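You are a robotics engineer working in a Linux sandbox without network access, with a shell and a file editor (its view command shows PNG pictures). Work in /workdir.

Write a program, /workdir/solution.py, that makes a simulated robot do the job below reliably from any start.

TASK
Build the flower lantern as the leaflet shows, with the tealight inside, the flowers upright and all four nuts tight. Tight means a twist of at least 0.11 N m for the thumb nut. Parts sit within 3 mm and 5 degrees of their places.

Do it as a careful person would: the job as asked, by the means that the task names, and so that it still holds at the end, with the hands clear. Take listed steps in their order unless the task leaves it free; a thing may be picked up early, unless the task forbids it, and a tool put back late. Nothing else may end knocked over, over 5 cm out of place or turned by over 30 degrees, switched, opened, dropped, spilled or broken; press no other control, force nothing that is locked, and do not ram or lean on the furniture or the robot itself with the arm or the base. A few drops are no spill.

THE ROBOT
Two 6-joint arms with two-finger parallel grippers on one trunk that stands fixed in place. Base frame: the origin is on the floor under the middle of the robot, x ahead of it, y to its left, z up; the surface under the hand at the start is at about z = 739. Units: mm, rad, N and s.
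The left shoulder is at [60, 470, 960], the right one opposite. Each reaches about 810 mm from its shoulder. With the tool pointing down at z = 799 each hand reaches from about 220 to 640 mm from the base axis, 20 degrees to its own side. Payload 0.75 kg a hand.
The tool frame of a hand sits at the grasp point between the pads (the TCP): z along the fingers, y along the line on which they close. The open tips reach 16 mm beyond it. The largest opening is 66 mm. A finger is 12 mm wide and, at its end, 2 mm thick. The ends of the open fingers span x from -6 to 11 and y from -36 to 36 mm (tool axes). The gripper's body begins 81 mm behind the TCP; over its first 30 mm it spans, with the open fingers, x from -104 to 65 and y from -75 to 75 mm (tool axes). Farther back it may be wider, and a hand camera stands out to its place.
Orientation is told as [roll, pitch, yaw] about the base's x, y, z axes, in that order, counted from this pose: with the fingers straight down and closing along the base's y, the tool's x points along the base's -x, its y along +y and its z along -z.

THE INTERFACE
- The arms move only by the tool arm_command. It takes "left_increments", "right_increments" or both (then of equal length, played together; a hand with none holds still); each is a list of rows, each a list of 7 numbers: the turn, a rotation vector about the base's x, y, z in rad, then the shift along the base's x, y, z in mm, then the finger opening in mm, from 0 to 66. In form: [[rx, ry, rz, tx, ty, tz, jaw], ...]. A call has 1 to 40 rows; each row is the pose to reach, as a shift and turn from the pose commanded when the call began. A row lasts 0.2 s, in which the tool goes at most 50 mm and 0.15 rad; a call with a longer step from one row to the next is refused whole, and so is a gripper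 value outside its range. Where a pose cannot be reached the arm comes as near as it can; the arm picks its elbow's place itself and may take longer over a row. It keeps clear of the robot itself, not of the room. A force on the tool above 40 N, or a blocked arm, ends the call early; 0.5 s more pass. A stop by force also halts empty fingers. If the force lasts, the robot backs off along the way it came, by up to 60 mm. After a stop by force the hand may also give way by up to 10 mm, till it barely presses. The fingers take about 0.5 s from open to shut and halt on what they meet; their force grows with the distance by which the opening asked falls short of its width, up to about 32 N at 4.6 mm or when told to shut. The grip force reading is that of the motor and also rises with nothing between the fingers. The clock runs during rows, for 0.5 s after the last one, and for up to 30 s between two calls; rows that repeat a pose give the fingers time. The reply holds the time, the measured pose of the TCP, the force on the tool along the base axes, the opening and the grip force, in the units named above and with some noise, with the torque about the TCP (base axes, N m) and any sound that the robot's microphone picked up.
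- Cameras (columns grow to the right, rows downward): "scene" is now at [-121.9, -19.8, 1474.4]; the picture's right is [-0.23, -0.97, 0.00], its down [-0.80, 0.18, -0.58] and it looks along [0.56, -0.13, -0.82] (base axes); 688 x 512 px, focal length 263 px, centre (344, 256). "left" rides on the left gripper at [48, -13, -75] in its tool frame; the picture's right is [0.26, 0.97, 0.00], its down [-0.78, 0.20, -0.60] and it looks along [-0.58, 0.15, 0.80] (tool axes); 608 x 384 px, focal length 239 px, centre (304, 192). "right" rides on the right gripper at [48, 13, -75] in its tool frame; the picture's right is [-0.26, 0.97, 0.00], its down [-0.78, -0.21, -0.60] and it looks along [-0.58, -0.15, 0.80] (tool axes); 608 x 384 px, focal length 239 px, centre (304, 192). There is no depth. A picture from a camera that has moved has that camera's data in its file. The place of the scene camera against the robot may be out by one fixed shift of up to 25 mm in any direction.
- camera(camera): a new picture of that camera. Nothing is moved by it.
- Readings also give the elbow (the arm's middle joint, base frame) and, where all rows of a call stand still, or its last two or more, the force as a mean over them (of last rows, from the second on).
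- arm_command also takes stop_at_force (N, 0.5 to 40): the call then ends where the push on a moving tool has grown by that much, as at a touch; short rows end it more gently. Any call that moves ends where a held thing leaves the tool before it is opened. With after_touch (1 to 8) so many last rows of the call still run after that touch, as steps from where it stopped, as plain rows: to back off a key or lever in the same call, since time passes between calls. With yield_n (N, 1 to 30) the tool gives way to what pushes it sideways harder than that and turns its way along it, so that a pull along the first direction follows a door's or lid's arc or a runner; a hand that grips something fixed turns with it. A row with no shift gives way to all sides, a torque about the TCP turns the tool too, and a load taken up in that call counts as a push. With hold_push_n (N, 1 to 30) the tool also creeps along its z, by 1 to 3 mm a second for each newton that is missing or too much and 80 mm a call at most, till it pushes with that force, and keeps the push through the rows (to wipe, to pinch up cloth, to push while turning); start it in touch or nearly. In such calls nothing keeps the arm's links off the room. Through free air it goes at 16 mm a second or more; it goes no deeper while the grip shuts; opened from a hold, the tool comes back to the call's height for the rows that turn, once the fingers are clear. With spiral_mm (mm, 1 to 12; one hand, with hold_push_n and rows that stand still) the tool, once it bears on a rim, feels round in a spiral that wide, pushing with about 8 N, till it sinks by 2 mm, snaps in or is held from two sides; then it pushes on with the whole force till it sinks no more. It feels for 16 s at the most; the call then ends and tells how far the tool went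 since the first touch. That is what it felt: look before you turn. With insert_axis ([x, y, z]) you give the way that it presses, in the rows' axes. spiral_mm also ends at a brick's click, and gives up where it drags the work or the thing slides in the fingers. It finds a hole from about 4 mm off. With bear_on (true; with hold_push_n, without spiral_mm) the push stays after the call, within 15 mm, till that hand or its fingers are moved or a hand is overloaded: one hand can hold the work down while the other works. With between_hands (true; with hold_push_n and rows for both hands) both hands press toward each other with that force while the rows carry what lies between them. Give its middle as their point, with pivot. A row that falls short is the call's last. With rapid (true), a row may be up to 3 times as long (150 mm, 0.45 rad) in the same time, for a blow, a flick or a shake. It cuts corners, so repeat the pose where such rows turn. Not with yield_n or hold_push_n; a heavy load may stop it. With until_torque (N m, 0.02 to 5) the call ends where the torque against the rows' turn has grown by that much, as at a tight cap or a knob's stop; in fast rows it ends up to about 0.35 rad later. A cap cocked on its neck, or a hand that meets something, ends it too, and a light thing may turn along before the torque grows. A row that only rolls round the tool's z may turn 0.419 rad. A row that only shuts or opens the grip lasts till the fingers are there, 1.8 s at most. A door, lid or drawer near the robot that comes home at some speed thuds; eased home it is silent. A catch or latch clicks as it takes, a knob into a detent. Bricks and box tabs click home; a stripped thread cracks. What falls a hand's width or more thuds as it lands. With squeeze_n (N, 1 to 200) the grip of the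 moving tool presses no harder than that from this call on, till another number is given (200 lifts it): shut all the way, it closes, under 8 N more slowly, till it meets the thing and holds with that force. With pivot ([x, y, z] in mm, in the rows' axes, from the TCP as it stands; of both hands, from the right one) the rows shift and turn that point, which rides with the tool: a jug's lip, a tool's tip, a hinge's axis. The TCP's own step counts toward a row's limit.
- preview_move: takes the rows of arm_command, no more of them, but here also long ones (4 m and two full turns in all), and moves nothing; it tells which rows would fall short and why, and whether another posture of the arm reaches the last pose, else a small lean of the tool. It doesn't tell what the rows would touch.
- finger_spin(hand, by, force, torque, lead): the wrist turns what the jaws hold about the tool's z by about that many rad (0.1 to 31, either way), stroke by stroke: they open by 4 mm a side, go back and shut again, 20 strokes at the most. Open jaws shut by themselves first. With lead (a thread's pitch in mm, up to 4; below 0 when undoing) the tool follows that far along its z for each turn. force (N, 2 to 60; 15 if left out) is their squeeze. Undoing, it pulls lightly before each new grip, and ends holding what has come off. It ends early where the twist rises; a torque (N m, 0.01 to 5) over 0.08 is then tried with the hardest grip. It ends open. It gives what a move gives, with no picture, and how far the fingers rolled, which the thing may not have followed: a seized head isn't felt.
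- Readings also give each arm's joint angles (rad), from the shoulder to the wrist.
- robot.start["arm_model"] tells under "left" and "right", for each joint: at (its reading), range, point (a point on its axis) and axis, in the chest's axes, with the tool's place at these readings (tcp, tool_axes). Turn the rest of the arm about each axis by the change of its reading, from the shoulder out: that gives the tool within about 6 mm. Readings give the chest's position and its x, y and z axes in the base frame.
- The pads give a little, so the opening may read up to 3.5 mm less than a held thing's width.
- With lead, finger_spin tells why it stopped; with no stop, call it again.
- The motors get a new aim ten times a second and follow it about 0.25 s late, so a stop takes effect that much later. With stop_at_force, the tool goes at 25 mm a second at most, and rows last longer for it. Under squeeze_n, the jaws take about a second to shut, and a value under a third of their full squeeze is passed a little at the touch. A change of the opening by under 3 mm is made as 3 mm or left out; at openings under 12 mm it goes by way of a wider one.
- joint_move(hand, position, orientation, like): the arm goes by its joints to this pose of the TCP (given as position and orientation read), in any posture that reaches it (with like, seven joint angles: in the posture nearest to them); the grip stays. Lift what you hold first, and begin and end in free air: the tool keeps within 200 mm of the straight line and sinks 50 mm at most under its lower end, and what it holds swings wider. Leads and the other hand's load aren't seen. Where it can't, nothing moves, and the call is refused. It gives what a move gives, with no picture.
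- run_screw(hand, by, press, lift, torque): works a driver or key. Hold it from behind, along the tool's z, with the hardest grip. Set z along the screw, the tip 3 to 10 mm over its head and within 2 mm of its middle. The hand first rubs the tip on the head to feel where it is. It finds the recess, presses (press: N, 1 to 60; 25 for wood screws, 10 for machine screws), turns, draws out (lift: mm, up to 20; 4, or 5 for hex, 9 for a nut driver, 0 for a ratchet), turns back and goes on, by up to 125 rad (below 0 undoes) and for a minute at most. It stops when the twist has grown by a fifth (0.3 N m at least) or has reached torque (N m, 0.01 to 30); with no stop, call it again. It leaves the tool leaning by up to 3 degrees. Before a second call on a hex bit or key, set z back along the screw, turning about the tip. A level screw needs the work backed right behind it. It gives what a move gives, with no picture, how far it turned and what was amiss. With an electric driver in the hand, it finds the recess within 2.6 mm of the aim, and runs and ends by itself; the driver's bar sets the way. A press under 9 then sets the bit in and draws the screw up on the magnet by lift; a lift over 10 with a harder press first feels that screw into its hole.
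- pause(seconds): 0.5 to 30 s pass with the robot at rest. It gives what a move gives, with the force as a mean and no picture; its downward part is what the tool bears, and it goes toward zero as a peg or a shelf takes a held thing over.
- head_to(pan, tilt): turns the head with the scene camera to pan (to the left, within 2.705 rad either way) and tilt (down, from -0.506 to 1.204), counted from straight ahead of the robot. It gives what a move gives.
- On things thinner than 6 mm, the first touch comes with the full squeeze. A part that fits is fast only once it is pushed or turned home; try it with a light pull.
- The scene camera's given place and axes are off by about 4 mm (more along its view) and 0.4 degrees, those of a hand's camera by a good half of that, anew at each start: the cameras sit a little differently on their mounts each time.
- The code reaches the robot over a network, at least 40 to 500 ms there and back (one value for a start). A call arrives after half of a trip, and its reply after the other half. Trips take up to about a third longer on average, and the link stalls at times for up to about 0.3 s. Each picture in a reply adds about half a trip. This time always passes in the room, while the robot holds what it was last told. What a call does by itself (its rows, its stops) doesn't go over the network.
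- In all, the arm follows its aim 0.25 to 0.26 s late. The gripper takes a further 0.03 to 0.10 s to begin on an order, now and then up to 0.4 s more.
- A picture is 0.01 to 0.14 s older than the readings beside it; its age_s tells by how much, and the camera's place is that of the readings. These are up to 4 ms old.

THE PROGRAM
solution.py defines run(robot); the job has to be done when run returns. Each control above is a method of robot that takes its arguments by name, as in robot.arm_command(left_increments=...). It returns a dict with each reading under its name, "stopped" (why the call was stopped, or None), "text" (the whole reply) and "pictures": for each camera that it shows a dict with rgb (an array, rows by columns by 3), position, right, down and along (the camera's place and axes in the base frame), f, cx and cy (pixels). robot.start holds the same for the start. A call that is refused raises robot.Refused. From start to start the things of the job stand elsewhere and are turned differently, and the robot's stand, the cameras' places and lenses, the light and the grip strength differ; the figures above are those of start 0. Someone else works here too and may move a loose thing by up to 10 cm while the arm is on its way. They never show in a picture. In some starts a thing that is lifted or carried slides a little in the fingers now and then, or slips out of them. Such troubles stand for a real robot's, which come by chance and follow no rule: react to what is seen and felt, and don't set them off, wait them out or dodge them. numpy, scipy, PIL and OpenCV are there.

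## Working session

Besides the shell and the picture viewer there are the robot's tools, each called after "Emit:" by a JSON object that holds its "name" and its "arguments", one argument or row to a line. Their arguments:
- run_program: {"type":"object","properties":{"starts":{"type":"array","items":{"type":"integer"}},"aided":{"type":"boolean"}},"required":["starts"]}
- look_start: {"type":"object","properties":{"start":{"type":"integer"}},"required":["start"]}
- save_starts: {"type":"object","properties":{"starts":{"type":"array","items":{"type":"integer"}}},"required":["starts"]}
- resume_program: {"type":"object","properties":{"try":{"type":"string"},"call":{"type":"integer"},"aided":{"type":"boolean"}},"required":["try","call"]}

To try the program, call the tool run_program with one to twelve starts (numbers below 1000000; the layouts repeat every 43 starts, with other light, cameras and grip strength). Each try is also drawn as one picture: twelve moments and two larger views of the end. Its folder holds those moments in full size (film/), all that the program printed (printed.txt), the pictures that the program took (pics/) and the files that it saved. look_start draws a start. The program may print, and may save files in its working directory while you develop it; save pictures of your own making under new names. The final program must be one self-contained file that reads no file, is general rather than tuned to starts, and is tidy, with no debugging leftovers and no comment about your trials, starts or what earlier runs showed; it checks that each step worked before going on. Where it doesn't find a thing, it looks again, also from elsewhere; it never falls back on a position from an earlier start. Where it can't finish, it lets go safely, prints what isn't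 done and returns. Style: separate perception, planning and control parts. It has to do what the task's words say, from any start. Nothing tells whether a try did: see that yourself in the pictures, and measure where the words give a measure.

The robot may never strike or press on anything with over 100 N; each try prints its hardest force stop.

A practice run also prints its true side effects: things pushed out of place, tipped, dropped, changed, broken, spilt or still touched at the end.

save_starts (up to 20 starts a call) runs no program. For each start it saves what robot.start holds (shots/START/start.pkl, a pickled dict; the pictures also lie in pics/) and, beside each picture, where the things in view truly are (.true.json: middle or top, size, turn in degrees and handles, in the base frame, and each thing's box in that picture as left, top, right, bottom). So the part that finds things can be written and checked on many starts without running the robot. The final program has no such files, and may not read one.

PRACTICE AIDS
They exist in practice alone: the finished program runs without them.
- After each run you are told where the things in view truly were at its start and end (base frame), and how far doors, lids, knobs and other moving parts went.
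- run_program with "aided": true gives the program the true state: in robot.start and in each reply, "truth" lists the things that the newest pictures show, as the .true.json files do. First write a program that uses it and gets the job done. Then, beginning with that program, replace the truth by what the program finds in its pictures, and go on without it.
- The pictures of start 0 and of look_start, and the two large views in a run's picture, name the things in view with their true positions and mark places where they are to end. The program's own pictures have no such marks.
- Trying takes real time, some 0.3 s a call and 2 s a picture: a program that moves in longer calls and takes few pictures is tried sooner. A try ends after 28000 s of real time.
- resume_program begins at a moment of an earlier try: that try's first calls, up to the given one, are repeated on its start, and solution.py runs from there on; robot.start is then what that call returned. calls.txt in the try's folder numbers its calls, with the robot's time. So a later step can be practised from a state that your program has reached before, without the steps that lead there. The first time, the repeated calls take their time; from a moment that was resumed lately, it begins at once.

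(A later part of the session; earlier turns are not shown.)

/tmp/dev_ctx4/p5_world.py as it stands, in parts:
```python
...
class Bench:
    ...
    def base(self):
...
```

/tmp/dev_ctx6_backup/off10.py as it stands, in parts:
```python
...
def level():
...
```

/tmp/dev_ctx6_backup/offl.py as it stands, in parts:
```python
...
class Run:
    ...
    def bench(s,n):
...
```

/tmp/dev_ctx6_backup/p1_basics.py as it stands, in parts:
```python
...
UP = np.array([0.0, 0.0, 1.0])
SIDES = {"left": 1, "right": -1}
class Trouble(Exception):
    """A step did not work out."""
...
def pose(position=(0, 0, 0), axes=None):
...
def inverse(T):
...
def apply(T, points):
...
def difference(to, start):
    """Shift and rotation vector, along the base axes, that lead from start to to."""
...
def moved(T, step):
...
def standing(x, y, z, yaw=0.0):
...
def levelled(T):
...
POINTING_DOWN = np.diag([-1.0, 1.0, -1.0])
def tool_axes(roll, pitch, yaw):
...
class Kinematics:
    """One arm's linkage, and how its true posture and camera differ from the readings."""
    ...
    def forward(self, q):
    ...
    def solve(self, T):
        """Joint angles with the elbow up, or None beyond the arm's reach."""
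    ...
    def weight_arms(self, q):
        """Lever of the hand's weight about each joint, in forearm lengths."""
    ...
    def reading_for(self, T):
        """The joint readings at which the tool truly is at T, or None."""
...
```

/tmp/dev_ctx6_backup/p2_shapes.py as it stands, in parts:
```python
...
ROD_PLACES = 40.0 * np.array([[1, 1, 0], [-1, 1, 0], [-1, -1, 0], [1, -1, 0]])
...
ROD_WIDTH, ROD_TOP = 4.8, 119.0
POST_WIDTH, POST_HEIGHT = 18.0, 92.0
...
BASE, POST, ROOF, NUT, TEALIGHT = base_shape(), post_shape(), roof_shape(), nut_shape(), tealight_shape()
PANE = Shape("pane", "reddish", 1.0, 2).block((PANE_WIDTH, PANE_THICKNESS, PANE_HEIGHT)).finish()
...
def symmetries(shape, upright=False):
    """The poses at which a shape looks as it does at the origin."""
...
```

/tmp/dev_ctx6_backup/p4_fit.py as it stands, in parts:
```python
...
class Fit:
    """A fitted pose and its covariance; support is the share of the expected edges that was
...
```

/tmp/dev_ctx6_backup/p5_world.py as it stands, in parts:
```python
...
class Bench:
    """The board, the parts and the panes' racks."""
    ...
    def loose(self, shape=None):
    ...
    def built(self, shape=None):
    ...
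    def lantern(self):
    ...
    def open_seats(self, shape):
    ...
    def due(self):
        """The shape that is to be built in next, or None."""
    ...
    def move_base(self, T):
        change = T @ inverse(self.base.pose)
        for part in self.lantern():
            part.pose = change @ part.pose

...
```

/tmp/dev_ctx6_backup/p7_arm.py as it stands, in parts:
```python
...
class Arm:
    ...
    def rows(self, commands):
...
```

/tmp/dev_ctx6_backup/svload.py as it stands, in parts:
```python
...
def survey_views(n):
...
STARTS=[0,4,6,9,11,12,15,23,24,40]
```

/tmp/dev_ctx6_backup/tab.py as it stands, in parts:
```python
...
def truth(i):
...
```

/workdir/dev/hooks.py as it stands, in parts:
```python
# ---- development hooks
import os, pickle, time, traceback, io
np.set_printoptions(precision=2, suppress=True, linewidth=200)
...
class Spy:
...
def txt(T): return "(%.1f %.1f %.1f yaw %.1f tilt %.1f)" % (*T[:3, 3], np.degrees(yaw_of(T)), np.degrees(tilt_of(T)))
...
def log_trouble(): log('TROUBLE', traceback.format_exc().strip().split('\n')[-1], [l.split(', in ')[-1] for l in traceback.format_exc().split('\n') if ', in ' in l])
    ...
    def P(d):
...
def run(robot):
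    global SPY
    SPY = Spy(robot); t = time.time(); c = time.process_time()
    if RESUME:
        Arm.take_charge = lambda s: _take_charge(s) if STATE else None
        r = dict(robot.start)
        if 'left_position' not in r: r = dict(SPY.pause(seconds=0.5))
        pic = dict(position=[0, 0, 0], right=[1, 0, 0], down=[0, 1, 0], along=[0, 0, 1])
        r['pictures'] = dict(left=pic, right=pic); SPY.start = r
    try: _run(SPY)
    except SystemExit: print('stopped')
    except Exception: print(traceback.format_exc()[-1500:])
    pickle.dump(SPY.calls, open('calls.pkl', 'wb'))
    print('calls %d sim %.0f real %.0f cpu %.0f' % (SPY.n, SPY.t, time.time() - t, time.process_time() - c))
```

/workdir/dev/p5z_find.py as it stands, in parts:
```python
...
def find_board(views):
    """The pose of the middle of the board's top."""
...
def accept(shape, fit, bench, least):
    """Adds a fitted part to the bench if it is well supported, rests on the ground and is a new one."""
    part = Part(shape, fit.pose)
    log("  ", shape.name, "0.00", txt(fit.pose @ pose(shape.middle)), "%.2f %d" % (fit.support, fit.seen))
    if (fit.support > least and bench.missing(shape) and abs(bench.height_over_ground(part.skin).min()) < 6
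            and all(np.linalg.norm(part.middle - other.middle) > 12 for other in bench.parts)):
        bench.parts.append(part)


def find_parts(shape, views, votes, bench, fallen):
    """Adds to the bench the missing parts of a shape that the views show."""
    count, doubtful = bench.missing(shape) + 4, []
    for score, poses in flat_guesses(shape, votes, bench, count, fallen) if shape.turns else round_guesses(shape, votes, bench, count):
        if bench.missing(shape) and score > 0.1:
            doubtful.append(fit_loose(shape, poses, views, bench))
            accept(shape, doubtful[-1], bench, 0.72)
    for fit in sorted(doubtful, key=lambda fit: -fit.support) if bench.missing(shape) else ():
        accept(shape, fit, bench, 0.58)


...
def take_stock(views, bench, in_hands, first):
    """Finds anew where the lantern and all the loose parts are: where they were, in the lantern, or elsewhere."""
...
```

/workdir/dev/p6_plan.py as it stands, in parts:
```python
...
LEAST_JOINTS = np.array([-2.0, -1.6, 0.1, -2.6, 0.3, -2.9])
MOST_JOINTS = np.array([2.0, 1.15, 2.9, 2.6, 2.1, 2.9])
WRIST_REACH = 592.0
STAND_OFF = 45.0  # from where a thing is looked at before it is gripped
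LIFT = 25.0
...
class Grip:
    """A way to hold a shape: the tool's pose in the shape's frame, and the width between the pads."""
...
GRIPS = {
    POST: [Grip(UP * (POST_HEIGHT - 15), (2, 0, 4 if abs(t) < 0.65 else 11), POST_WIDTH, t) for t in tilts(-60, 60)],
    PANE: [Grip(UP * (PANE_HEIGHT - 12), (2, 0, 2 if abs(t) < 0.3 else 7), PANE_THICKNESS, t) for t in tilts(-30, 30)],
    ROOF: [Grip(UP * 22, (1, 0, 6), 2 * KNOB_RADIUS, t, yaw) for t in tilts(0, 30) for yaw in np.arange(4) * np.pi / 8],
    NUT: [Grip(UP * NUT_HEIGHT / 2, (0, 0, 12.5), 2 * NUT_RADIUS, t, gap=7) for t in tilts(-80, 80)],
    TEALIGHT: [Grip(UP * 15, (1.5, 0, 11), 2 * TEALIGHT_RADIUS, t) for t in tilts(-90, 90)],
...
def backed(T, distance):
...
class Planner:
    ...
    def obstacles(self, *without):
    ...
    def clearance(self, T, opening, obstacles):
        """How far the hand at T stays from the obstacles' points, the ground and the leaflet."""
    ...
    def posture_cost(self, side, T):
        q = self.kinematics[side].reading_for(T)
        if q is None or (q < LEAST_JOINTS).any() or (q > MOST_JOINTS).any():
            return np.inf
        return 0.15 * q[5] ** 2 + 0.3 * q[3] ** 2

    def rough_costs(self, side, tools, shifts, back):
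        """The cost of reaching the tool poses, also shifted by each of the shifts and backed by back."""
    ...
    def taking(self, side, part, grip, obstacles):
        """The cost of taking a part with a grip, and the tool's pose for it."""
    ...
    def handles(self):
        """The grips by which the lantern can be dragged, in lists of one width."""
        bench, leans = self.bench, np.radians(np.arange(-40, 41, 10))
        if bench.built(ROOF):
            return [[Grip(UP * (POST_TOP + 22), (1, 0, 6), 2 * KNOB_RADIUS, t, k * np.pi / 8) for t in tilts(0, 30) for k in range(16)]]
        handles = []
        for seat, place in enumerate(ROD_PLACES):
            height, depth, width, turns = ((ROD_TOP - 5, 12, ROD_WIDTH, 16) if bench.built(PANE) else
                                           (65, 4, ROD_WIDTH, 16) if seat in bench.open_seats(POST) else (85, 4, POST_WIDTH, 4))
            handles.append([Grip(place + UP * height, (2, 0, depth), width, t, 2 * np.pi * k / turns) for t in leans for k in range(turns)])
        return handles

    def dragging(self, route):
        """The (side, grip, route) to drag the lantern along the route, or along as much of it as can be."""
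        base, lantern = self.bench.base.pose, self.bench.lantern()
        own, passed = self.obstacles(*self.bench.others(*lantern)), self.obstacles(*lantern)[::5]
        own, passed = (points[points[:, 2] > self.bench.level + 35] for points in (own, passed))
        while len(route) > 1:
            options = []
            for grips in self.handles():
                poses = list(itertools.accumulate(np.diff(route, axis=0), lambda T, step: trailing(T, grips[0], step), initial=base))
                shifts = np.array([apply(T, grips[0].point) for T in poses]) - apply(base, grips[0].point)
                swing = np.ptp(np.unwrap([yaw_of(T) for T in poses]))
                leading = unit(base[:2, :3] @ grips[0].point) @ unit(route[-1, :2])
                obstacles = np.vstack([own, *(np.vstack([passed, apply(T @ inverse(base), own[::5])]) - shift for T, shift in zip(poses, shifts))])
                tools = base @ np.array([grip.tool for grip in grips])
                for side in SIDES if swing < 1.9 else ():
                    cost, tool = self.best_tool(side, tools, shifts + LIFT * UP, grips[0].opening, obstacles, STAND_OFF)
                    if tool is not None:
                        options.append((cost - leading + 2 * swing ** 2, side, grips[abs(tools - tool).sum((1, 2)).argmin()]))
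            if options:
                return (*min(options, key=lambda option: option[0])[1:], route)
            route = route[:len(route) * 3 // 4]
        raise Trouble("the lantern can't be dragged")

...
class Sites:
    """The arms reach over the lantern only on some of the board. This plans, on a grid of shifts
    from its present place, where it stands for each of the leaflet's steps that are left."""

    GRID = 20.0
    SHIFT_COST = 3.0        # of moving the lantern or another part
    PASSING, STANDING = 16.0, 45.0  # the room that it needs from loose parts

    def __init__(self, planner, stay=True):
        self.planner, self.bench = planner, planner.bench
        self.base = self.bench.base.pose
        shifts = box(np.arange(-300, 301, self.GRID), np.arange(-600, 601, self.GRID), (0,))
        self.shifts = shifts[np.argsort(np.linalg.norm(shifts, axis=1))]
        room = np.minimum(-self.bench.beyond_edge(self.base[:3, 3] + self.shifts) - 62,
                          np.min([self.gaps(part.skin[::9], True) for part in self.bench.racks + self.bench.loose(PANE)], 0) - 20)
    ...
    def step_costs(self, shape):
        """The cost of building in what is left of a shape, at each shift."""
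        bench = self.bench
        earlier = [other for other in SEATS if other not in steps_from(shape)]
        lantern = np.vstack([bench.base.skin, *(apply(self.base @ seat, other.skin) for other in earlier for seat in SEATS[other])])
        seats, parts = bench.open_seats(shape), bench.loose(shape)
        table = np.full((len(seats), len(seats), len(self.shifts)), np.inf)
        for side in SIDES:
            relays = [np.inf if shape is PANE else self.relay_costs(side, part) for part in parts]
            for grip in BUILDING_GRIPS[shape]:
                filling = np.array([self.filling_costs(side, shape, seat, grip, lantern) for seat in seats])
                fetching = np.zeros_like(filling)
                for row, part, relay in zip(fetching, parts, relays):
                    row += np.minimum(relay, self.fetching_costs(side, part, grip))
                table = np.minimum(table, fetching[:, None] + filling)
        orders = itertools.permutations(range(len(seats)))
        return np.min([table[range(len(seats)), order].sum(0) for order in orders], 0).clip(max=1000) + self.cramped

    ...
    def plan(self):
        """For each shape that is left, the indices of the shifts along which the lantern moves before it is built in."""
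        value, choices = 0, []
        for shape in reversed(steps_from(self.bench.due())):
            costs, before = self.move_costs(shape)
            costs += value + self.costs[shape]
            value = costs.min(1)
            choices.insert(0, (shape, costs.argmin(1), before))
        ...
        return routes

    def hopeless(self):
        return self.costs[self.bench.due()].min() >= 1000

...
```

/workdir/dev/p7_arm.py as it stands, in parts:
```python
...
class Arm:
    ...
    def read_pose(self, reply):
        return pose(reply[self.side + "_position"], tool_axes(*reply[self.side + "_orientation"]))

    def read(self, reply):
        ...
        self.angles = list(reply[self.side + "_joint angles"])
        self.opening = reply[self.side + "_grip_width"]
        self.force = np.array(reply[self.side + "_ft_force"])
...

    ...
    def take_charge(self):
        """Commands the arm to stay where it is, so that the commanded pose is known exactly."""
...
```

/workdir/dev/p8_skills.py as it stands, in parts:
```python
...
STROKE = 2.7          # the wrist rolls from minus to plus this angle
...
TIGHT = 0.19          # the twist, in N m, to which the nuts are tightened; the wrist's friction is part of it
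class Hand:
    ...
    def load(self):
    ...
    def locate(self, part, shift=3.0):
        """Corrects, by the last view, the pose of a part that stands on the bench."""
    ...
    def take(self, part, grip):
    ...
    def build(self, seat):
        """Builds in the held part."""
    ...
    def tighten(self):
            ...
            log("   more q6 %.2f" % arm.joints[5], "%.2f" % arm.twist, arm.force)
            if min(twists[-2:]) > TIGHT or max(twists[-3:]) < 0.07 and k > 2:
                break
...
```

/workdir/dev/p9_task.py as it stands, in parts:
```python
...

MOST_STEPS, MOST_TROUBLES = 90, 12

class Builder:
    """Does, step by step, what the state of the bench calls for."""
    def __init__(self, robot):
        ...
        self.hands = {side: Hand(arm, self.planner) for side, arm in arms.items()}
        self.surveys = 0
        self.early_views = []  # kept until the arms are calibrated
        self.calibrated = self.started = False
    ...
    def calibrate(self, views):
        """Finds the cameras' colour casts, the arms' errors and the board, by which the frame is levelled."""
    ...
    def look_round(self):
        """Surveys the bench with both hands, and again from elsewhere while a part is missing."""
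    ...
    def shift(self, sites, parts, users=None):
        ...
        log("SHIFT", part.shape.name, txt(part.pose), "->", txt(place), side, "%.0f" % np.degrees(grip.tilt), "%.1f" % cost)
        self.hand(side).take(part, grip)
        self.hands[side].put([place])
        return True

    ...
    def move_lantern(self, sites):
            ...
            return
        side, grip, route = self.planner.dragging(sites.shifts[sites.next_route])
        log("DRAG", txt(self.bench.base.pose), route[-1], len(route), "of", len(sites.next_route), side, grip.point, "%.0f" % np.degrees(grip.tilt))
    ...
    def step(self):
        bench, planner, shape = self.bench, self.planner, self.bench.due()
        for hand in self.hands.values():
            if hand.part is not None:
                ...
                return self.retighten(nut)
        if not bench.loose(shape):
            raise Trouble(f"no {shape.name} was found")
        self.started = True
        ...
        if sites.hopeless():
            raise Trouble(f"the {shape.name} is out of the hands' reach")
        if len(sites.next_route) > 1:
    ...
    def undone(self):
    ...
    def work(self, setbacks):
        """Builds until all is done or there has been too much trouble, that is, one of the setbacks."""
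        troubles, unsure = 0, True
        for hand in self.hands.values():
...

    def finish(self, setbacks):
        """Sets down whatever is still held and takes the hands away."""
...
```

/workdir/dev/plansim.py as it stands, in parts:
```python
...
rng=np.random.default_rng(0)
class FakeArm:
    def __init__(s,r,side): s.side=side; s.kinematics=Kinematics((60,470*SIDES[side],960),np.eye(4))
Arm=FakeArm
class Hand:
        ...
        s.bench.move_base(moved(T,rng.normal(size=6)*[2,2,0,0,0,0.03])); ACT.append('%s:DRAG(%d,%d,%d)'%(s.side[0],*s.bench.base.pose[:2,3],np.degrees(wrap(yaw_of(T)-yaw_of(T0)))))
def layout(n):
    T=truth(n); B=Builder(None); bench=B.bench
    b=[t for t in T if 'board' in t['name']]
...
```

```bash
cd /workdir; export OMP_NUM_THREADS=1 OPENBLAS_NUM_THREADS=1; cat > /tmp/t1.py <<'E'
import sys; sys.argv=['x']; __name__='m'
exec(open('/workdir/dev/plansim.py').read())
for n in (35,28):
    B=layout(n); P=B.planner; tl=B.bench.loose(TEALIGHT)[0]; print(txt(tl.pose))
    for name,o in (('all',P.obstacles(tl)),('nobase',P.obstacles(tl,B.bench.base,*B.bench.loose(NUT))),('none',P.obstacles(tl)[:1]+1000)):
        print(n,name,[(s[0],round(np.degrees(g.tilt))) for s in SIDES for g in GRIPS[TEALIGHT] if P.taking(s,tl,g,o)[0]<np.inf])
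    o=P.obstacles(tl,B.bench.base,*B.bench.loose(NUT))
    for s in SIDES:
        best=[]
        for g in GRIPS[TEALIGHT]:
            tools=tl.pose@symmetries(TEALIGHT)@g.tool; c=P.rough_costs(s,tools,[LIFT*UP],STAND_OFF)
            for k in np.where(c<np.inf)[0]: best.append((round(P.clearance(tools[k],g.opening,o),1),round(np.degrees(g.tilt)),round(np.degrees(np.arccos(-tools[k][2,2]))),round(P.posture_cost(s,tools[k]),1)))
        print(s,sorted(best)[::-1][:6])
E
python3 /tmp/t1.py | sed 's/np.float64//g'; python3 dev/plansim.py -v 29 | cut -c1-170 | sed -n 8,34p
```

```text
(576.84 -48.00 750.80 yaw 0.00 tilt 28.00)
35 all []
35 nobase []
35 none [('r', -70), ('r', -60), ('r', -50), ('r', 50), ('r', 60), ('r', 70), ('r', 80)]
left [((14.8), 70, 52, inf), ((11.3), 70, 47, inf), ((3.6), -70, 47, inf), ((3.4), 80, 56, inf), ((-12.0), 70, 58, inf), ((-27.0), 80, 61, inf)]
right [((-8.2), 60, 32, inf), ((-9.5), -60, 32, inf), ((-9.8), 50, 42, inf), ((-11.1), 50, 35, (0.1)), ((-11.6), -50, 28, inf), ((-12.1), 50, 28, (0.0))]
(625.58 -105.00 751.94 yaw 0.00 tilt 29.00)
28 all []
28 nobase []
28 none [('r', -70), ('r', -60), ('r', 60), ('r', 70), ('r', 80)]
left []
right [((-11.8), -50, 28, inf), ((-12.0), 60, 31, inf), ((-12.0), 50, 28, inf), ((-12.1), 60, 37, (0.0)), ((-12.6), 60, 33, (0.0)), ((-12.6), -60, 37, inf)]
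    BUILD tealight (317.96 -27.00 748.22 yaw 0.00 tilt 24.00) seat 0 left 5
    sites 1013.3 [(403, 101), (403, 101), (403, 101), (403, 101)]
    BUILD post (575.00 355.00 750.40 yaw -90.00 tilt 0.00) seat 0 left 10
    sites 1013.2 [(403, 100), (403, 100), (403, 100), (403, 100)]
    BUILD post (575.00 283.00 750.40 yaw -90.00 tilt 0.00) seat 3 left 10
    sites 1013.7 [(402, 101), (402, 101), (402, 101), (402, 101)]
    BUILD post (500.00 355.00 750.40 yaw -90.00 tilt 0.00) seat 1 left 0
    sites 1013.2 [(402, 101), (402, 101), (402, 101), (402, 101)]
    BUILD post (500.00 283.00 750.40 yaw -90.00 tilt 0.00) seat 2 left 0
    sites 1013.2 [(402, 101), (402, 101), (402, 101)]
    BUILD pane (545.00 -208.00 750.40 yaw 0.00 tilt 0.00) seat 3 right 30
    sites 35.0 [(401, -117), (401, -117), (401, -117)]
    SHIFT nut (375.00 -81.00 750.25 yaw -100.00 tilt 0.00) -> (490.00 -220.00 750.40 yaw 0.00 tilt 0.00) right 0 4.6
    sites 28.9 [(401, -117), (401, -117), (401, -117)]
    SHIFT nut (409.00 -154.00 750.25 yaw 149.00 tilt 0.00) -> (535.00 -280.00 739.40 yaw 0.00 tilt 0.00) right 0 4.9
    sites 22.8 [(401, -117), (401, -117), (401, -117)]
    SHIFT nut (465.00 -119.00 750.25 yaw 164.00 tilt 0.00) -> (490.00 -280.00 739.40 yaw 0.00 tilt 0.00) right 0 5.4
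    sites 16.8 [(401, -117), (401, -117), (401, -117)]
    DRAG (400.59 102.89 750.40 yaw -52.29 tilt 0.00) [   0. -220.    0.] 12 of 12 right [ 40. -40. 114.] 20
    sites 2.9 [(401, -116), (401, -116), (401, -116)]
    BUILD pane (545.00 -152.00 750.40 yaw 0.00 tilt 0.00) seat 0 right 10
    sites 2.9 [(399, -116), (399, -116), (399, -116)]
    BUILD pane (545.00 -96.00 750.40 yaw 0.00 tilt 0.00) seat 2 right 15
    sites 2.8 [(400, -117), (400, -117), (400, -117)]
    BUILD pane (545.00 -40.00 750.40 yaw 0.00 tilt 0.00) seat 1 right 25
    sites 2.2 [(400, -116), (400, -116)]
    BUILD roof (370.19 244.80 750.40 yaw 0.00 tilt 0.00) seat 0 left 30
```

```bash
cd /workdir; export OMP_NUM_THREADS=1 OPENBLAS_NUM_THREADS=1; python3 - <<'E'
from dev.sub import sub
sub('p6_plan.py','''        return np.min([table[range(len(seats)), order].sum(0) for order in orders], 0).clip(max=1000) + self.cramped''','''        return np.min([table[range(len(seats)), order].clip(max=self.OUT_OF_REACH).sum(0) for order in orders], 0)''')
sub('p6_plan.py','costs += value + self.costs[shape]','costs += value + self.costs[shape] + self.cramped')
sub('p6_plan.py','''        return self.costs[self.bench.due()].min() >= 1000''','''        shape = self.bench.due()
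        return self.costs[shape].min() >= self.OUT_OF_REACH * len(self.bench.open_seats(shape))''')
sub('p6_plan.py','''    PASSING, STANDING =''','''    OUT_OF_REACH = 70.0     # the cost of a seat that has to be filled with the lantern elsewhere
    PASSING, STANDING =''')
sub('p6_plan.py','''        for seat, place in enumerate(ROD_PLACES):
            height, depth, width, turns = ((ROD_TOP - 5, 12, ROD_WIDTH, 16) if bench.built(PANE) else
                                           (65, 4, ROD_WIDTH, 16) if seat in bench.open_seats(POST) else (85, 4, POST_WIDTH, 4))
            handles.append([Grip(place + UP * height, (2, 0, depth), width, t, 2 * np.pi * k / turns) for t in leans for k in range(turns)])
''','''        for seat, place in enumerate(ROD_PLACES):
            kinds = [(65, 4, ROD_WIDTH, 16) if seat in bench.open_seats(POST) else (85, 4, POST_WIDTH, 4)]
            for height, depth, width, turns in kinds + [(ROD_TOP - 5, 12, ROD_WIDTH, 16)] * bool(bench.built(PANE)):
                handles.append([Grip(place + UP * height, (2, 0, depth), width, t, 2 * np.pi * k / turns) for t in leans for k in range(turns)])
''')
E
cat >> /tmp/t1.py <<'E'
B=layout(35); P=B.planner; tl=B.bench.loose(TEALIGHT)[0]; o=P.obstacles(tl,B.bench.base,*B.bench.loose(NUT))
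for g in GRIPS[TEALIGHT]:
    tools=tl.pose@symmetries(TEALIGHT)@g.tool; c=P.rough_costs('left',tools,[LIFT*UP],STAND_OFF)
    for k in np.where(c<np.inf)[0]: print(round(np.degrees(g.tilt)),P.kinematics['left'].reading_for(tools[k]),[round(P.clearance(backed(tools[k],d),g.opening,o),1) for d in (0,22,45)])
import pickle
print([(j['range']) for j in pickle.load(open('/workdir/shots/0/start.pkl','rb'))['arm_model']['left']['joints']] if 0 else str(pickle.load(open('/workdir/shots/0/start.pkl','rb'))['arm_model']['left'])[:900])
E
python3 /tmp/t1.py | sed 's/np.float64//g' | tail -9
```

```text
-70 [-0.64  1.29  0.66 -1.15  0.59 -2.2 ] [(-80.9), (-46.4), (-10.3)]
-70 [-0.72  1.19  0.8  -0.72  0.34 -2.71] [(-35.0), (5.6), (47.2)]
-70 [-0.8   1.21  0.72  0.19  0.41  2.57] [(3.6), (39.9), (60.6)]
70 [-0.63  1.3   0.64 -1.12  0.59  0.92] [(-12.0), (19.2), (24.7)]
70 [-0.72  1.2   0.78 -0.7   0.35  0.41] [(14.8), (30.9), (47.8)]
70 [-0.8   1.21  0.7   0.18  0.42 -0.56] [(11.3), (40.6), (61.3)]
80 [-0.73  1.17  0.95 -1.82  0.17  1.53] [(-27.0), (4.7), (37.8)]
80 [-0.82  1.17  0.89  0.98  0.19 -1.36] [(3.4), (29.8), (63.6)]
{'at': [0.90181, 0.27646, 0.0, 1.3563, -0.00052, 1.52455, 0.90076], 'range': [[-3.05433, 3.05433], [-1.81514, 1.22173], [0.0, 0.0], [0.03491, 3.10669], [-3.05433, 3.05433], [-1.8326, 2.19911], [-3.05433, 3.05433]], 'point': [[60.0, 470.0, -48.0], [60.0, 470.0, 0.0], [60.0, 470.0, 0.0], [146.3, 360.8, 272.4], [270.1, 204.2, 260.0], [332.0, 125.9, 253.8], [331.0, 127.3, 149.0]], 'axis': [[0.0, 0.0, -1.0], [0.7845, 0.6202, 0.0], [0.0, 0.0, 0.0], [0.7845, 0.6202, 0.0], [-0.619, 0.783, 0.0619], [0.7845, 0.6201, 0.0006], [0.0093, -0.0126, 0.9999]], 'slides': [False, False, False, False, False, False, False], 'tcp': [330.2, 128.5, 54.1], 'tool_axes': [[-1.0, 0.0003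, 0.0085], [0.0004, 0.9999, 0.0126], [-0.0085, 0.0126, -0.9999]]}
```

```bash
cd /workdir; export OMP_NUM_THREADS=1 OPENBLAS_NUM_THREADS=1; python3 - <<'E'
from dev.sub import sub
sub('p6_plan.py','np.array([2.0, 1.15, 2.9,','np.array([2.0, 1.215, 2.9,')
sub('p6_plan.py','return 0.15 * q[5] ** 2 + 0.3 * q[3] ** 2','return 0.15 * q[5] ** 2 + 0.3 * q[3] ** 2 + (max(q[1] - 1.12, 0) / 0.02) ** 2')
sub('p8_skills.py','''            if min(twists[-2:]) > TIGHT or max(twists[-3:]) < 0.07 and k > 2:''','''            if min(twists[-2:]) > TIGHT or (k > 2 and max(twists[-3:]) < 0.07) or arm.joints[5] > STROKE + 0.25:''')
s=open('dev/p9_task.py').read()
s=s.replace('MOST_STEPS, MOST_TROUBLES = 90, 12','MOST_STEPS, MOST_TROUBLES, MOST_TROUBLES_IN_A_ROW, MOST_DRAGS_IN_A_ROW = 90, 12, 4, 5')
s=s.replace('        self.surveys = 0\n','        self.surveys = self.drags = 0  # the drags since a part was last built in\n')
s=s.replace('''        side, grip, route = self.planner.dragging(''','''        if self.drags >= MOST_DRAGS_IN_A_ROW:
            raise Impasse(f"no place for the lantern lets the hands build in the {self.bench.due().name}")
        self.drags += 1
        side, grip, route = self.planner.dragging(''')
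s=s.replace('''                self.hand(side).take(part, grip)
                return self.hands[side].build(seat)''','''                self.hand(side).take(part, grip)
                self.drags = 0
                return self.hands[side].build(seat)''')
s=s.replace('''raise Trouble(f"the {shape.name} is out of the hands' reach")''','''raise Trouble(f"the {shape.name}'s seat is out of the hands' reach")''')
a=s.index('        troubles, unsure = 0, True'); b=s.index('    def finish')
s=s[:a]+'''        troubles, in_a_row, unsure = 0, 0, True
        for hand in self.hands.values():
            hand.arm.take_charge()
        for _ in range(MOST_STEPS):
            if not self.undone() or troubles >= MOST_TROUBLES or in_a_row >= MOST_TROUBLES_IN_A_ROW:
                break
            try:
                if unsure:
                    self.look_round()
                self.step()
                in_a_row, unsure = 0, False
            except setbacks as trouble:
                print(f"Trouble: {trouble}.")
                log_trouble()
                troubles, in_a_row, unsure = troubles + 1, in_a_row + 1, True

'''+s[b:]
s=s.replace('raise Impasse(','raise Trouble(')
s=s.replace('''        bench, planner, shape = self.bench, self.planner, self.bench.due()
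''','''        bench, planner, shape = self.bench, self.planner, self.bench.due()
''')
s=s.replace('''        if not bench.loose(shape):
''','''        if shape is None:
            return
        if not bench.loose(shape):
''')
open('dev/p9_task.py','w').write(s)
E
bash /tmp/ps.sh 35 29 0 3 4 5 7 9 11 12 13 14 15 16 17 18 19 20 21 23 24 26
```

```text
35 l:roo(0,0) r:n(0,0) l:D(336,-10,15) l:tea(52,70) T PPPP FFFF R NNN r:n(30,-30) N   44s
29 l:roo(0,0) r:n(10,-10) l:D(404,97,39) T PPPP r:n(0,0) r:n(0,0) r:n(0,0) r:D(403,-120,0) FFFF l:roo(0,0) R NNNN   34s
0 T PPPP FFFF R NNN r:n(20,-20) N   20s
3 l:tea(20,20) T PPPP FFFF R NN r:n(14,-40) NN   24s
4 l:roo(5,5) r:D(443,-22,-45) T l:D(443,37,1) PPPP r:n(0,0) r:D(440,-123,0) FFFF l:roo(0,0) R NNNN   28s
5 r:roo(20,20) r:n(0,0) l:D(401,54,-8) T PPPP r:roo(25,25) r:D(403,-102,0) FFFF R NNNN   30s
7 T PPPP l:roo(0,0) l:D(351,-18,0) FFFF R NNN l:n(23,60) N   16s
9 r:n(0,0) r:n(0,0) l:D(405,21,18) l:tea(40,40) T PPPP r:n(0,0) r:D(406,-101,0) FFFF R NNNN   33s
11 r:n(0,0) r:n(5,-5) r:D(402,-129,-8) l:tea(28,50) T P l:pos(0,0) P l:pos(5,5) P l:pos(20,20) P FFFF R NNNN   35s
12 r:tea(10,10) T r:D(391,-13,-13) l:D(393,43,-29) PPPP r:n(0,0) r:n(0,0) r:D(392,-97,0) FFFF R NN r:n(30,60) N l:n(40,-40) N   32s
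13 l:roo(0,0) r:n(0,0) r:D(453,-49,-45) T r:roo(30,30) l:D(450,30,0) PPPP r:n(0,0) r:D(446,-131,0) FFFF R NNNN   29s
14 T PPPP r:D(347,-40,0) FFFF R NNN l:n(30,-30) N   18s
15 l:roo(0,0) r:D(305,-7,8) T PPPP FFFF R NNN r:n(20,70) N   19s
16 T PPPP FFFF R NN l:n(10,-10) N l:n(30,-30) N   32s
17 l:D(392,39,-17) T PPPP r:n(0,0) r:D(393,-102,0) FFFF R NNNN   20s
18 r:n(0,0) r:D(352,-11,-18) T PPPP r:D(349,-50,0) FFFF R NNNN   27s
19 r:D(349,0,6) T PPPP FFFF R NNN r:n(40,-40) N   18s
20 r:n(12,-50) r:D(346,-52,3) T PPPP FFFF R NNNN   22s
21 r:n(0,0) r:n(0,0) r:D(303,-38,-39) T PPPP FFFF R NNNN   28s
23 l:D(326,0,35) r:tea(13,-30) T PPPP FFFF R NN r:n(20,-70) N r:n(20,-70) N   26s
24 l:n(0,0) r:D(341,-20,-8) l:tea(8,-30) T PPPP r:D(343,-61,0) FFFF R NN r:n(10,-10) N r:n(40,-40) N   27s
26 l:D(449,48,0) T r:n(0,0) PPPP r:D(349,-74,0) FFFF R NNNN   24s
```

```bash
cd /workdir; export OMP_NUM_THREADS=1 OPENBLAS_NUM_THREADS=1; cat /sys/fs/cgroup/memory.max 2>/dev/null; head -20 dev/off.py | cut -c1-200; cat > dev/det2.py <<'E'
exec(open('/workdir/dev/svload.py').read())
import resource
NAMES={'lantern base':BASE,'battery tealight':TEALIGHT,'lantern roof':ROOF,'grooved post':POST,'flower pane':PANE,'thumb nut':NUT}
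if '-v' not in sys.argv: log=lambda *a:None
for n in [int(a) for a in sys.argv[1:] if a.isdigit()] or STARTS:
    K,V=survey_views(n); T=truth(n); t=time.time()
    if '-c' in sys.argv: calibrate(V,[v.free for v in V])
    B=find_board(V); level=levelled(B)
    for k in K: K[k].stand=level@inverse(B)
    for v in V: v.locate()
    b=[x for x in T if 'board' in x['name']][0]['centre']
    S=level@inverse(standing(b[0],b[1],750.4)); bench=Bench(); bench.board=level
    for first in (True,False):
        take_stock(V,bench,[],first); worst=[]
        for p in bench.parts:
            x=min((x for x in T if NAMES.get(x['name']) is p.shape),key=lambda x:np.linalg.norm(apply(S,x['centre'])-p.middle))
            worst.append((round(float(np.linalg.norm(p.middle-apply(S,x['centre']))),1),p.shape.name))
        print(n,len(bench.parts),sorted(worst)[-3:],'%.0fs'%(time.time()-t),resource.getrusage(0).ru_maxrss//1024,'MB',flush=True)
E
(python3 dev/det2.py -c 0 4 6 9 11 > /tmp/a.txt 2>&1 & python3 dev/det2.py 12 15 23 24 40 > /tmp/b.txt 2>&1; wait); cat /tmp/a.txt /tmp/b.txt
```

```text
# offline: views of a run's pictures with the cached calibration
exec(open('/workdir/dev/lib.py').read())
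import json,re
class FakeRobot:
    def __init__(s,start): s.start=start
def offline_kin(start):
    st=pickle.load(open('/workdir/shots/%d/start.pkl'%start,'rb')); E=pickle.load(open('/workdir/dev/cal/%d.pkl'%start,'rb')); K={}
    for k in SIDES: K[k]=Arm(FakeRobot(st),k).kinematics; K[k].errors,K[k].stand=E[k]
    return K
def load_view(run,n,K,opening):
    f=glob.glob('/workdir/runs/%s/pics/%03d_*.json'%(run,n))[0]; side=re.search(r'_(left|right)\.json',f).group(1)
    p=json.load(open(f)); p['rgb']=cv2.imread(f[:-4]+'png')[...,::-1].copy(); return View(p,side,K[side],opening)
0 15 [(0.9, 'nut'), (0.9, 'nut'), (1.1, 'pane')] 25s 242 MB
0 15 [(0.8, 'tealight'), (0.9, 'nut'), (0.9, 'nut')] 30s 242 MB
4 15 [(1.2, 'nut'), (1.2, 'nut'), (1.3, 'nut')] 19s 258 MB
4 15 [(1.2, 'nut'), (1.2, 'nut'), (1.3, 'nut')] 24s 258 MB
6 15 [(1.0, 'nut'), (1.4, 'tealight'), (1.7, 'base')] 25s 264 MB
6 15 [(1.0, 'post'), (1.3, 'tealight'), (1.8, 'base')] 30s 264 MB
9 14 [(1.0, 'post'), (1.5, 'tealight'), (1.9, 'post')] 25s 279 MB
9 14 [(1.1, 'pane'), (1.5, 'tealight'), (2.1, 'post')] 31s 279 MB
11 15 [(2.5, 'pane'), (2.5, 'post'), (2.7, 'tealight')] 24s 279 MB
11 15 [(2.6, 'pane'), (2.6, 'tealight'), (2.7, 'post')] 30s 279 MB
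12 15 [(1.0, 'nut'), (1.0, 'nut'), (1.1, 'tealight')] 11s 230 MB
12 15 [(1.0, 'nut'), (1.1, 'tealight'), (1.2, 'nut')] 16s 230 MB
15 14 [(1.3, 'post'), (2.0, 'roof'), (2.2, 'nut')] 12s 249 MB
15 14 [(1.3, 'post'), (2.0, 'roof'), (2.2, 'nut')] 20s 249 MB
23 15 [(1.1, 'roof'), (1.3, 'pane'), (1.4, 'nut')] 12s 249 MB
23 15 [(1.1, 'roof'), (1.2, 'nut'), (1.7, 'nut')] 17s 249 MB
24 15 [(1.0, 'roof'), (1.0, 'tealight'), (1.1, 'nut')] 12s 250 MB
24 15 [(1.0, 'roof'), (1.0, 'tealight'), (1.1, 'nut')] 17s 250 MB
40 15 [(1.7, 'roof'), (2.1, 'nut'), (3.4, 'post')] 12s 254 MB
40 15 [(1.1, 'nut'), (1.7, 'roof'), (2.1, 'nut')] 17s 254 MB
```

```bash
cd /workdir; export OMP_NUM_THREADS=1 OPENBLAS_NUM_THREADS=1; (python3 dev/det2.py -v 9 > /tmp/a.txt 2>&1 & python3 dev/det2.py -v 15 > /tmp/b.txt 2>&1; wait); for f in a b; do awk '/MB/{exit} {print}' /tmp/$f.txt | grep -v "post\|roof" | cut -c1-110; echo; done; python3 - <<'E'
import sys; sys.path.insert(0,'/workdir/dev')
from tab import truth
for n in (9,15):
    print(n,[(t['name'][:5],[round(c) for c in t['centre']],t['tilt']) for t in truth(n) if ('nut' in t['name'] or 'tea' in t['name'] or 'pane' in t['name']) and 'centre' in t])
E
```

```text
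   lantern (447.21 -14.30 748.78 yaw 0.13 tilt 0.24) [ -2.79 -14.3   -1.22  -4.15  -0.04   2.27] 0.32 5680
   lantern (527.06 -16.46 751.64 yaw 0.37 tilt 0.17) [ 77.06 -16.46   1.64   1.16  -2.75   6.5 ] 0.88 7202
   pane 0.00 (548.90 -303.33 793.84 yaw 0.40 tilt 2.01) 0.87 1519
   pane 0.00 (548.05 -191.70 793.60 yaw 0.34 tilt 2.14) 0.87 1541
   pane 0.00 (712.67 -196.96 796.73 yaw 91.24 tilt 4.36) 0.54 1460
   pane 0.00 (547.65 -135.67 793.65 yaw 0.40 tilt 2.23) 0.83 2036
   pane 0.00 (548.51 -247.34 793.90 yaw 0.29 tilt 2.36) 0.88 1619
   nut 0.00 (469.49 -275.29 757.29 yaw -0.01 tilt 1.74) 0.99 945
   nut 0.00 (403.71 -309.31 757.56 yaw 0.00 tilt 0.61) 0.99 931
   nut 0.00 (332.39 -28.55 757.80 yaw -0.00 tilt 0.59) 0.65 676
   nut 0.00 (317.41 -78.37 747.75 yaw 0.05 tilt 3.96) 0.52 742
   nut 0.00 (403.96 -314.21 751.87 yaw 1.18 tilt 93.73) 0.70 241
   nut 0.00 (479.12 -286.27 743.75 yaw 3.80 tilt 92.91) 0.22 333
   nut 0.00 (469.49 -275.29 757.29 yaw -0.01 tilt 1.74) 0.99 945
   nut 0.00 (403.71 -309.31 757.56 yaw 0.00 tilt 0.61) 0.99 931
   nut 0.00 (403.96 -314.21 751.87 yaw 1.18 tilt 93.73) 0.70 241
   nut 0.00 (332.39 -28.55 757.80 yaw -0.00 tilt 0.59) 0.65 676
   nut 0.00 (317.41 -78.37 747.75 yaw 0.05 tilt 3.96) 0.52 742
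   nut 0.00 (479.12 -286.27 743.75 yaw 3.80 tilt 92.91) 0.22 333
   tealight 0.00 (606.59 109.00 768.92 yaw -0.01 tilt 0.26) 0.95 1109

   lantern (449.52 -1.49 750.17 yaw -0.17 tilt 0.06) [-0.48 -1.49  0.17  0.98 -0.37 -2.89] 0.20 6076
   lantern (428.81 -69.04 750.33 yaw 0.18 tilt 0.47) [-21.19 -69.04   0.33   0.57   8.17   3.12] 0.78 6372
   pane 0.00 (617.05 -156.07 792.13 yaw 79.15 tilt 2.01) 0.35 1819
   pane 0.00 (613.05 -249.32 794.89 yaw 88.74 tilt 0.50) 0.45 1677
   pane 0.00 (450.04 -189.21 792.09 yaw 0.35 tilt 1.74) 0.78 1838
   pane 0.00 (449.88 -244.76 792.41 yaw 0.28 tilt 2.35) 0.77 1809
   pane 0.00 (450.04 -357.11 792.75 yaw 0.30 tilt 1.42) 0.71 1756
   pane 0.00 (449.88 -300.95 792.43 yaw 0.57 tilt 1.87) 0.84 1638
   pane 0.00 (610.33 -270.64 795.54 yaw 90.33 tilt 1.31) 0.44 1511
   pane 0.00 (476.73 -191.60 791.81 yaw 179.88 tilt 1.46) 0.37 1210
   pane 0.00 (449.88 -300.95 792.43 yaw 0.57 tilt 1.87) 0.84 1638
   pane 0.00 (450.04 -189.21 792.09 yaw 0.35 tilt 1.74) 0.78 1838
   pane 0.00 (449.88 -244.76 792.41 yaw 0.28 tilt 2.35) 0.77 1809
   pane 0.00 (450.04 -357.11 792.75 yaw 0.30 tilt 1.42) 0.71 1756
   pane 0.00 (613.05 -249.32 794.89 yaw 88.74 tilt 0.50) 0.45 1677
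   pane 0.00 (610.33 -270.64 795.54 yaw 90.33 tilt 1.31) 0.44 1511
   pane 0.00 (476.73 -191.60 791.81 yaw 179.88 tilt 1.46) 0.37 1210
   pane 0.00 (617.05 -156.07 792.13 yaw 79.15 tilt 2.01) 0.35 1819
   nut 0.00 (256.85 -345.72 757.82 yaw 0.00 tilt 1.34) 0.93 888
   nut 0.00 (518.52 -270.04 755.84 yaw 0.00 tilt 1.77) 0.88 786
   nut 0.00 (243.36 -244.17 756.04 yaw -0.03 tilt 4.21) 0.71 702
   nut 0.00 (253.98 -358.76 746.23 yaw 2.57 tilt 92.77) 0.25 298
   nut 0.00 (426.05 -410.24 747.57 yaw -3.07 tilt 70.96) 0.55 424
   nut 0.00 (245.01 -258.72 742.14 yaw -0.02 tilt 1.50) 0.23 831
   nut 0.00 (527.29 -278.88 741.89 yaw 0.08 tilt 20.10) 0.25 367
   nut 0.00 (243.38 -232.37 755.33 yaw 0.11 tilt 5.39) 0.24 771
   nut 0.00 (256.85 -345.72 757.82 yaw 0.00 tilt 1.34) 0.93 888
   nut 0.00 (518.52 -270.04 755.84 yaw 0.00 tilt 1.77) 0.88 786
   nut 0.00 (243.36 -244.17 756.04 yaw -0.03 tilt 4.21) 0.71 702
   nut 0.00 (426.05 -410.24 747.57 yaw -3.07 tilt 70.96) 0.55 424
   nut 0.00 (527.29 -278.88 741.89 yaw 0.08 tilt 20.10) 0.25 367
   nut 0.00 (253.98 -358.76 746.23 yaw 2.57 tilt 92.77) 0.25 298
   nut 0.00 (243.38 -232.37 755.33 yaw 0.11 tilt 5.39) 0.24 771
   nut 0.00 (245.01 -258.72 742.14 yaw -0.02 tilt 1.50) 0.23 831
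   tealight 0.00 (436.91 -407.06 751.47 yaw 0.16 tilt 95.40) 0.40 468
   tealight 0.00 (509.32 80.03 767.49 yaw -0.03 tilt 0.72) 0.93 1039

9 [('batte', [605, 105, 769], 0), ('flowe', [545, -140, 793], 2), ('flowe', [545, -196, 793], 2), ('flowe', [545, -252, 793], 2), ('flowe', [545, -308, 793], 2), ('thumb', [315, -81, 745], 0), ('thumb', [330, -31, 756], 0), ('thumb', [400, -313, 756], 0), ('thumb', [466, -279, 756], 0)]
15 [('batte', [506, 79, 769], 0), ('flowe', [445, -190, 793], 2), ('flowe', [445, -246, 793], 2), ('flowe', [445, -302, 793], 2), ('flowe', [445, -358, 793], 2), ('thumb', [420, -409, 748], 90), ('thumb', [239, -244, 756], 0), ('thumb', [252, -346, 756], 0), ('thumb', [514, -271, 757], 0)]
```

```bash
cd /workdir; export OMP_NUM_THREADS=1 OPENBLAS_NUM_THREADS=1; python3 - <<'E'
from dev.sub import sub
sub('p5z_find.py','accept(shape, fit, bench, 0.58)','accept(shape, fit, bench, 0.45 if shape is NUT else 0.58)')
sub('p5z_find.py','other.middle) > 12 for other in bench.parts)','other.middle) > 16 for other in bench.parts)')
E
cat > dev/smoke.py <<'E'
# offline smoke test of the skills with an ideal kinematic robot and perfect fits
import sys; ARGS=sys.argv[1:]; sys.argv=['x']; __name__='m'
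src=open('/workdir/dev/plansim.py').read()
exec(src[:src.index('class FakeArm')]); exec(src[src.index('def layout'):src.index('MAPS=')].replace('Builder(None)','Builder(ROBOT)'))
VERB='-v' in ARGS
debug=lambda *a:None
class Refused(Exception): pass
class Robot:
    Refused=Refused
    def __init__(s):
        s.start=pickle.load(open('/workdir/shots/0/start.pkl','rb')); s.rep=dict(s.start); s.t=0; s.n=0
        s.K={k:Kinematics((60,470*SIDES[k],960),np.eye(4)) for k in SIDES}
        s.order={k:pose(s.rep[k+'_position'],tool_axes(*s.rep[k+'_orientation'])) for k in SIDES}; s.q={k:s.K[k].solve(s.order[k]) for k in SIDES}; s.turn=0
    def go(s,k,T):
        c=s.K[k].solve(T); assert c is not None,'unreachable command'
        w=s.K[k].weight_arms(s.q[k]); half=Arm.FRICTION+Arm.LOAD_FRICTION*abs(w); mid=c+Arm.SAG*w
        assert abs(c-s.q[k]).max()<1.0 or s.n<3,(c,s.q[k])
        q=np.clip(s.q[k],mid-half,mid+half); s.turn+=max(0,q[5]-s.q[k][5])*(B.hands[k].arm.jaw==0 and getattr(B.hands[k],'part',0) in (None,) ); s.q[k]=q; P=s.K[k].forward(q)
        s.rep[k+'_position']=P[:3,3].tolist(); s.rep[k+'_orientation']=Rotation.from_matrix(P[:3,:3]@POINTING_DOWN).as_euler('xyz').tolist()
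        s.rep[k+'_torque']=[0,0,min(0.25,max(0,(s.turn-32)*2))]; s.rep['stopped']=None
    def joint_move(s,hand,position,orientation,like): s.order[hand]=pose(position,tool_axes(*orientation)); s.go(hand,s.order[hand]); return dict(s.rep)
    def arm_command(s,until_torque=None,**kw):
        (name,rows),=kw.items(); k=name.split('_')[0]; assert 1<=len(rows)<=40; o=last=s.order[k]; s.n+=1; s.t+=0.2*len(rows)+0.75
        for r in rows:
            T=moved(o,np.r_[r[3:6],r[:3]]); d=difference(T,last); roll=np.linalg.norm(d[:3])<1e-6 and np.linalg.norm(np.cross(d[3:],last[:3,2]))<1e-6
            assert np.linalg.norm(d[:3])<=50 and np.linalg.norm(d[3:])<=(0.419 if roll else 0.15),d
            last=T; s.go(k,T)
        s.order[k]=last; s.rep[k+'_grip_width']=rows[-1][6] or 17.0
        if rows[-1][6]>28: s.turn=0
        return dict(s.rep)
    def camera(s,camera):
        s.t+=0.4; p=dict(s.start['pictures'][camera]); K=B.hands[camera].arm.kinematics; C=K.forward(s.q[camera])@K.mount
        p.update(position=C[:3,3],right=C[:3,0],down=C[:3,1],along=C[:3,2]); return dict(pictures={camera:p})
fit_shape=lambda shape,guess,spread,*a,**k: Fit(guess,spread,0.95,500)
Hand.holds=lambda s,w: True
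for n in [int(a) for a in ARGS if a.isdigit()]:
    ROBOT=Robot(); B=layout(n); B.look_round=lambda: None; t=time.time()
    log_trouble=lambda: __import__('traceback').print_exc()
    B.work((Trouble,)); B.finish((Trouble,)); print(n,B.undone(),'calls',ROBOT.n,'sim %.0f'%ROBOT.t,'%.0fs'%(time.time()-t),flush=True)
E
(timeout 500 python3 dev/smoke.py 4 35 > /tmp/a.txt 2>&1 & timeout 500 python3 dev/smoke.py 6 23 > /tmp/b.txt 2>&1; wait); tail -n 22 /tmp/a.txt /tmp/b.txt | cut -c1-160
```

```text
==> /tmp/a.txt <==
    ~~~~~~~~~~^^^^^^
  File "/workdir/dev/p8_skills.py", line 249, in bring
    self.travel(self.viewpoint(self.aloft(self.aim(ENTRY[shape] + 12))))
    ~~~~~~~~~~~^^^^^^^^^^^^^^^^^^^^^^^^^^^^^^^^^^^^^^^^^^^^^^^^^^^^^^^^^
  File "/workdir/dev/p8_skills.py", line 40, in travel
    self.arm.follow(self.planner.way(self.side, self.arm.tool, T, self.load()))
                    ~~~~~~~~~~~~~~~~^^^^^^^^^^^^^^^^^^^^^^^^^^^^^^^^^^^^^^^^^^
  File "/workdir/dev/p6_plan.py", line 293, in way
    return between(start, up) + across[1:] + between(over, goal)
                                             ~~~~~~~^^^^^^^^^^^^
  File "/workdir/dev/p1_basics.py", line 85, in between
    step = difference(b, a)
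  File "/workdir/dev/p1_basics.py", line 76, in difference
    return np.r_[to[:3, 3] - start[:3, 3], rotvec(to[:3, :3] @ start[:3, :3].T)]
                                           ~~~~~~^^^^^^^^^^^^^^^^^^^^^^^^^^^^^^
  File "/workdir/dev/p1_basics.py", line 32, in rotvec
    return Rotation.from_matrix(matrix).as_rotvec()
           ~~~~~~~~~~~~~~~~~~~~^^^^^^^^
  File "scipy/spatial/transform/_rotation.pyx", line 1143, in scipy.spatial.transform._rotation.Rotation.from_matrix
ValueError: Non-positive determinant (left-handed or null coordinate frame) in rotation matrix 0: [[11.56 29.23  0.  ]
 [29.23 73.94  0.  ]
 [ 0.    0.    1.  ]].

==> /tmp/b.txt <==
           ~~~~~~~~~~~~~^^^^^^
  File "/workdir/dev/p8_skills.py", line 332, in screw_on
    return self.screw_down(nut, turned)
           ~~~~~~~~~~~~~~~^^^^^^^^^^^^^
  File "/workdir/dev/p8_skills.py", line 419, in screw_down
    self.locate_lantern(4.0, nut.pose[:3, 3], 0.75)
    ~~~~~~~~~~~~~~~~~~~^^^^^^^^^^^^^^^^^^^^^^^^^^^^
  File "/workdir/dev/p8_skills.py", line 89, in locate_lantern
    fit = fit_lantern(guesses, spread_of([shift, shift, max(0.5, shift / 4)], [0.003, 0.003, shift / 80]), [self.view], bench)
  File "/workdir/dev/p5z_find.py", line 173, in fit_lantern
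    log("   lantern", txt(fit.pose), mm(difference(fit.pose, bench.base.pose)), "%.2f %d" % (fit.support, fit.seen))
                                        ~~~~~~~~~~^^^^^^^^^^^^^^^^^^^^^^^^^^^
  File "/workdir/dev/p1_basics.py", line 76, in difference
    return np.r_[to[:3, 3] - start[:3, 3], rotvec(to[:3, :3] @ start[:3, :3].T)]
                                           ~~~~~~^^^^^^^^^^^^^^^^^^^^^^^^^^^^^^
  File "/workdir/dev/p1_basics.py", line 32, in rotvec
    return Rotation.from_matrix(matrix).as_rotvec()
           ~~~~~~~~~~~~~~~~~~~~^^^^^^^^
  File "scipy/spatial/transform/_rotation.pyx", line 1143, in scipy.spatial.transform._rotation.Rotation.from_matrix
ValueError: Non-positive determinant (left-handed or null coordinate frame) in rotation matrix 0: [[ 0. -0.  0.]
 [-0.  0.  0.]
 [ 0.  0.  1.]].
```

```bash
cd /workdir; export OMP_NUM_THREADS=1 OPENBLAS_NUM_THREADS=1; python3 - <<'E'
from dev.sub import sub
sub('p5_world.py','''        change = T @ inverse(self.base.pose)
        for part in self.lantern():
''','''        change, self.base.pose = T @ inverse(self.base.pose), T
        for part in self.built():
''')
E
(timeout 500 python3 dev/smoke.py 4 35 > /tmp/a.txt 2>&1 & timeout 500 python3 dev/smoke.py 6 23 > /tmp/b.txt 2>&1; wait); tail -n 14 /tmp/a.txt /tmp/b.txt | cut -c1-160
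```

```text
==> /tmp/a.txt <==
4 [] calls 521 sim 941 39s
35 [] calls 483 sim 900 48s

==> /tmp/b.txt <==
6 [] calls 545 sim 1012 47s
23 [] calls 472 sim 890 30s
```

```bash
cd /workdir; python3 dev/build.py dev "stop=SPY.t>1600"; df -h /workdir | tail -1
```

```text
2393 lines
/dev/vda        252G  3.2G   78G   4% /
```

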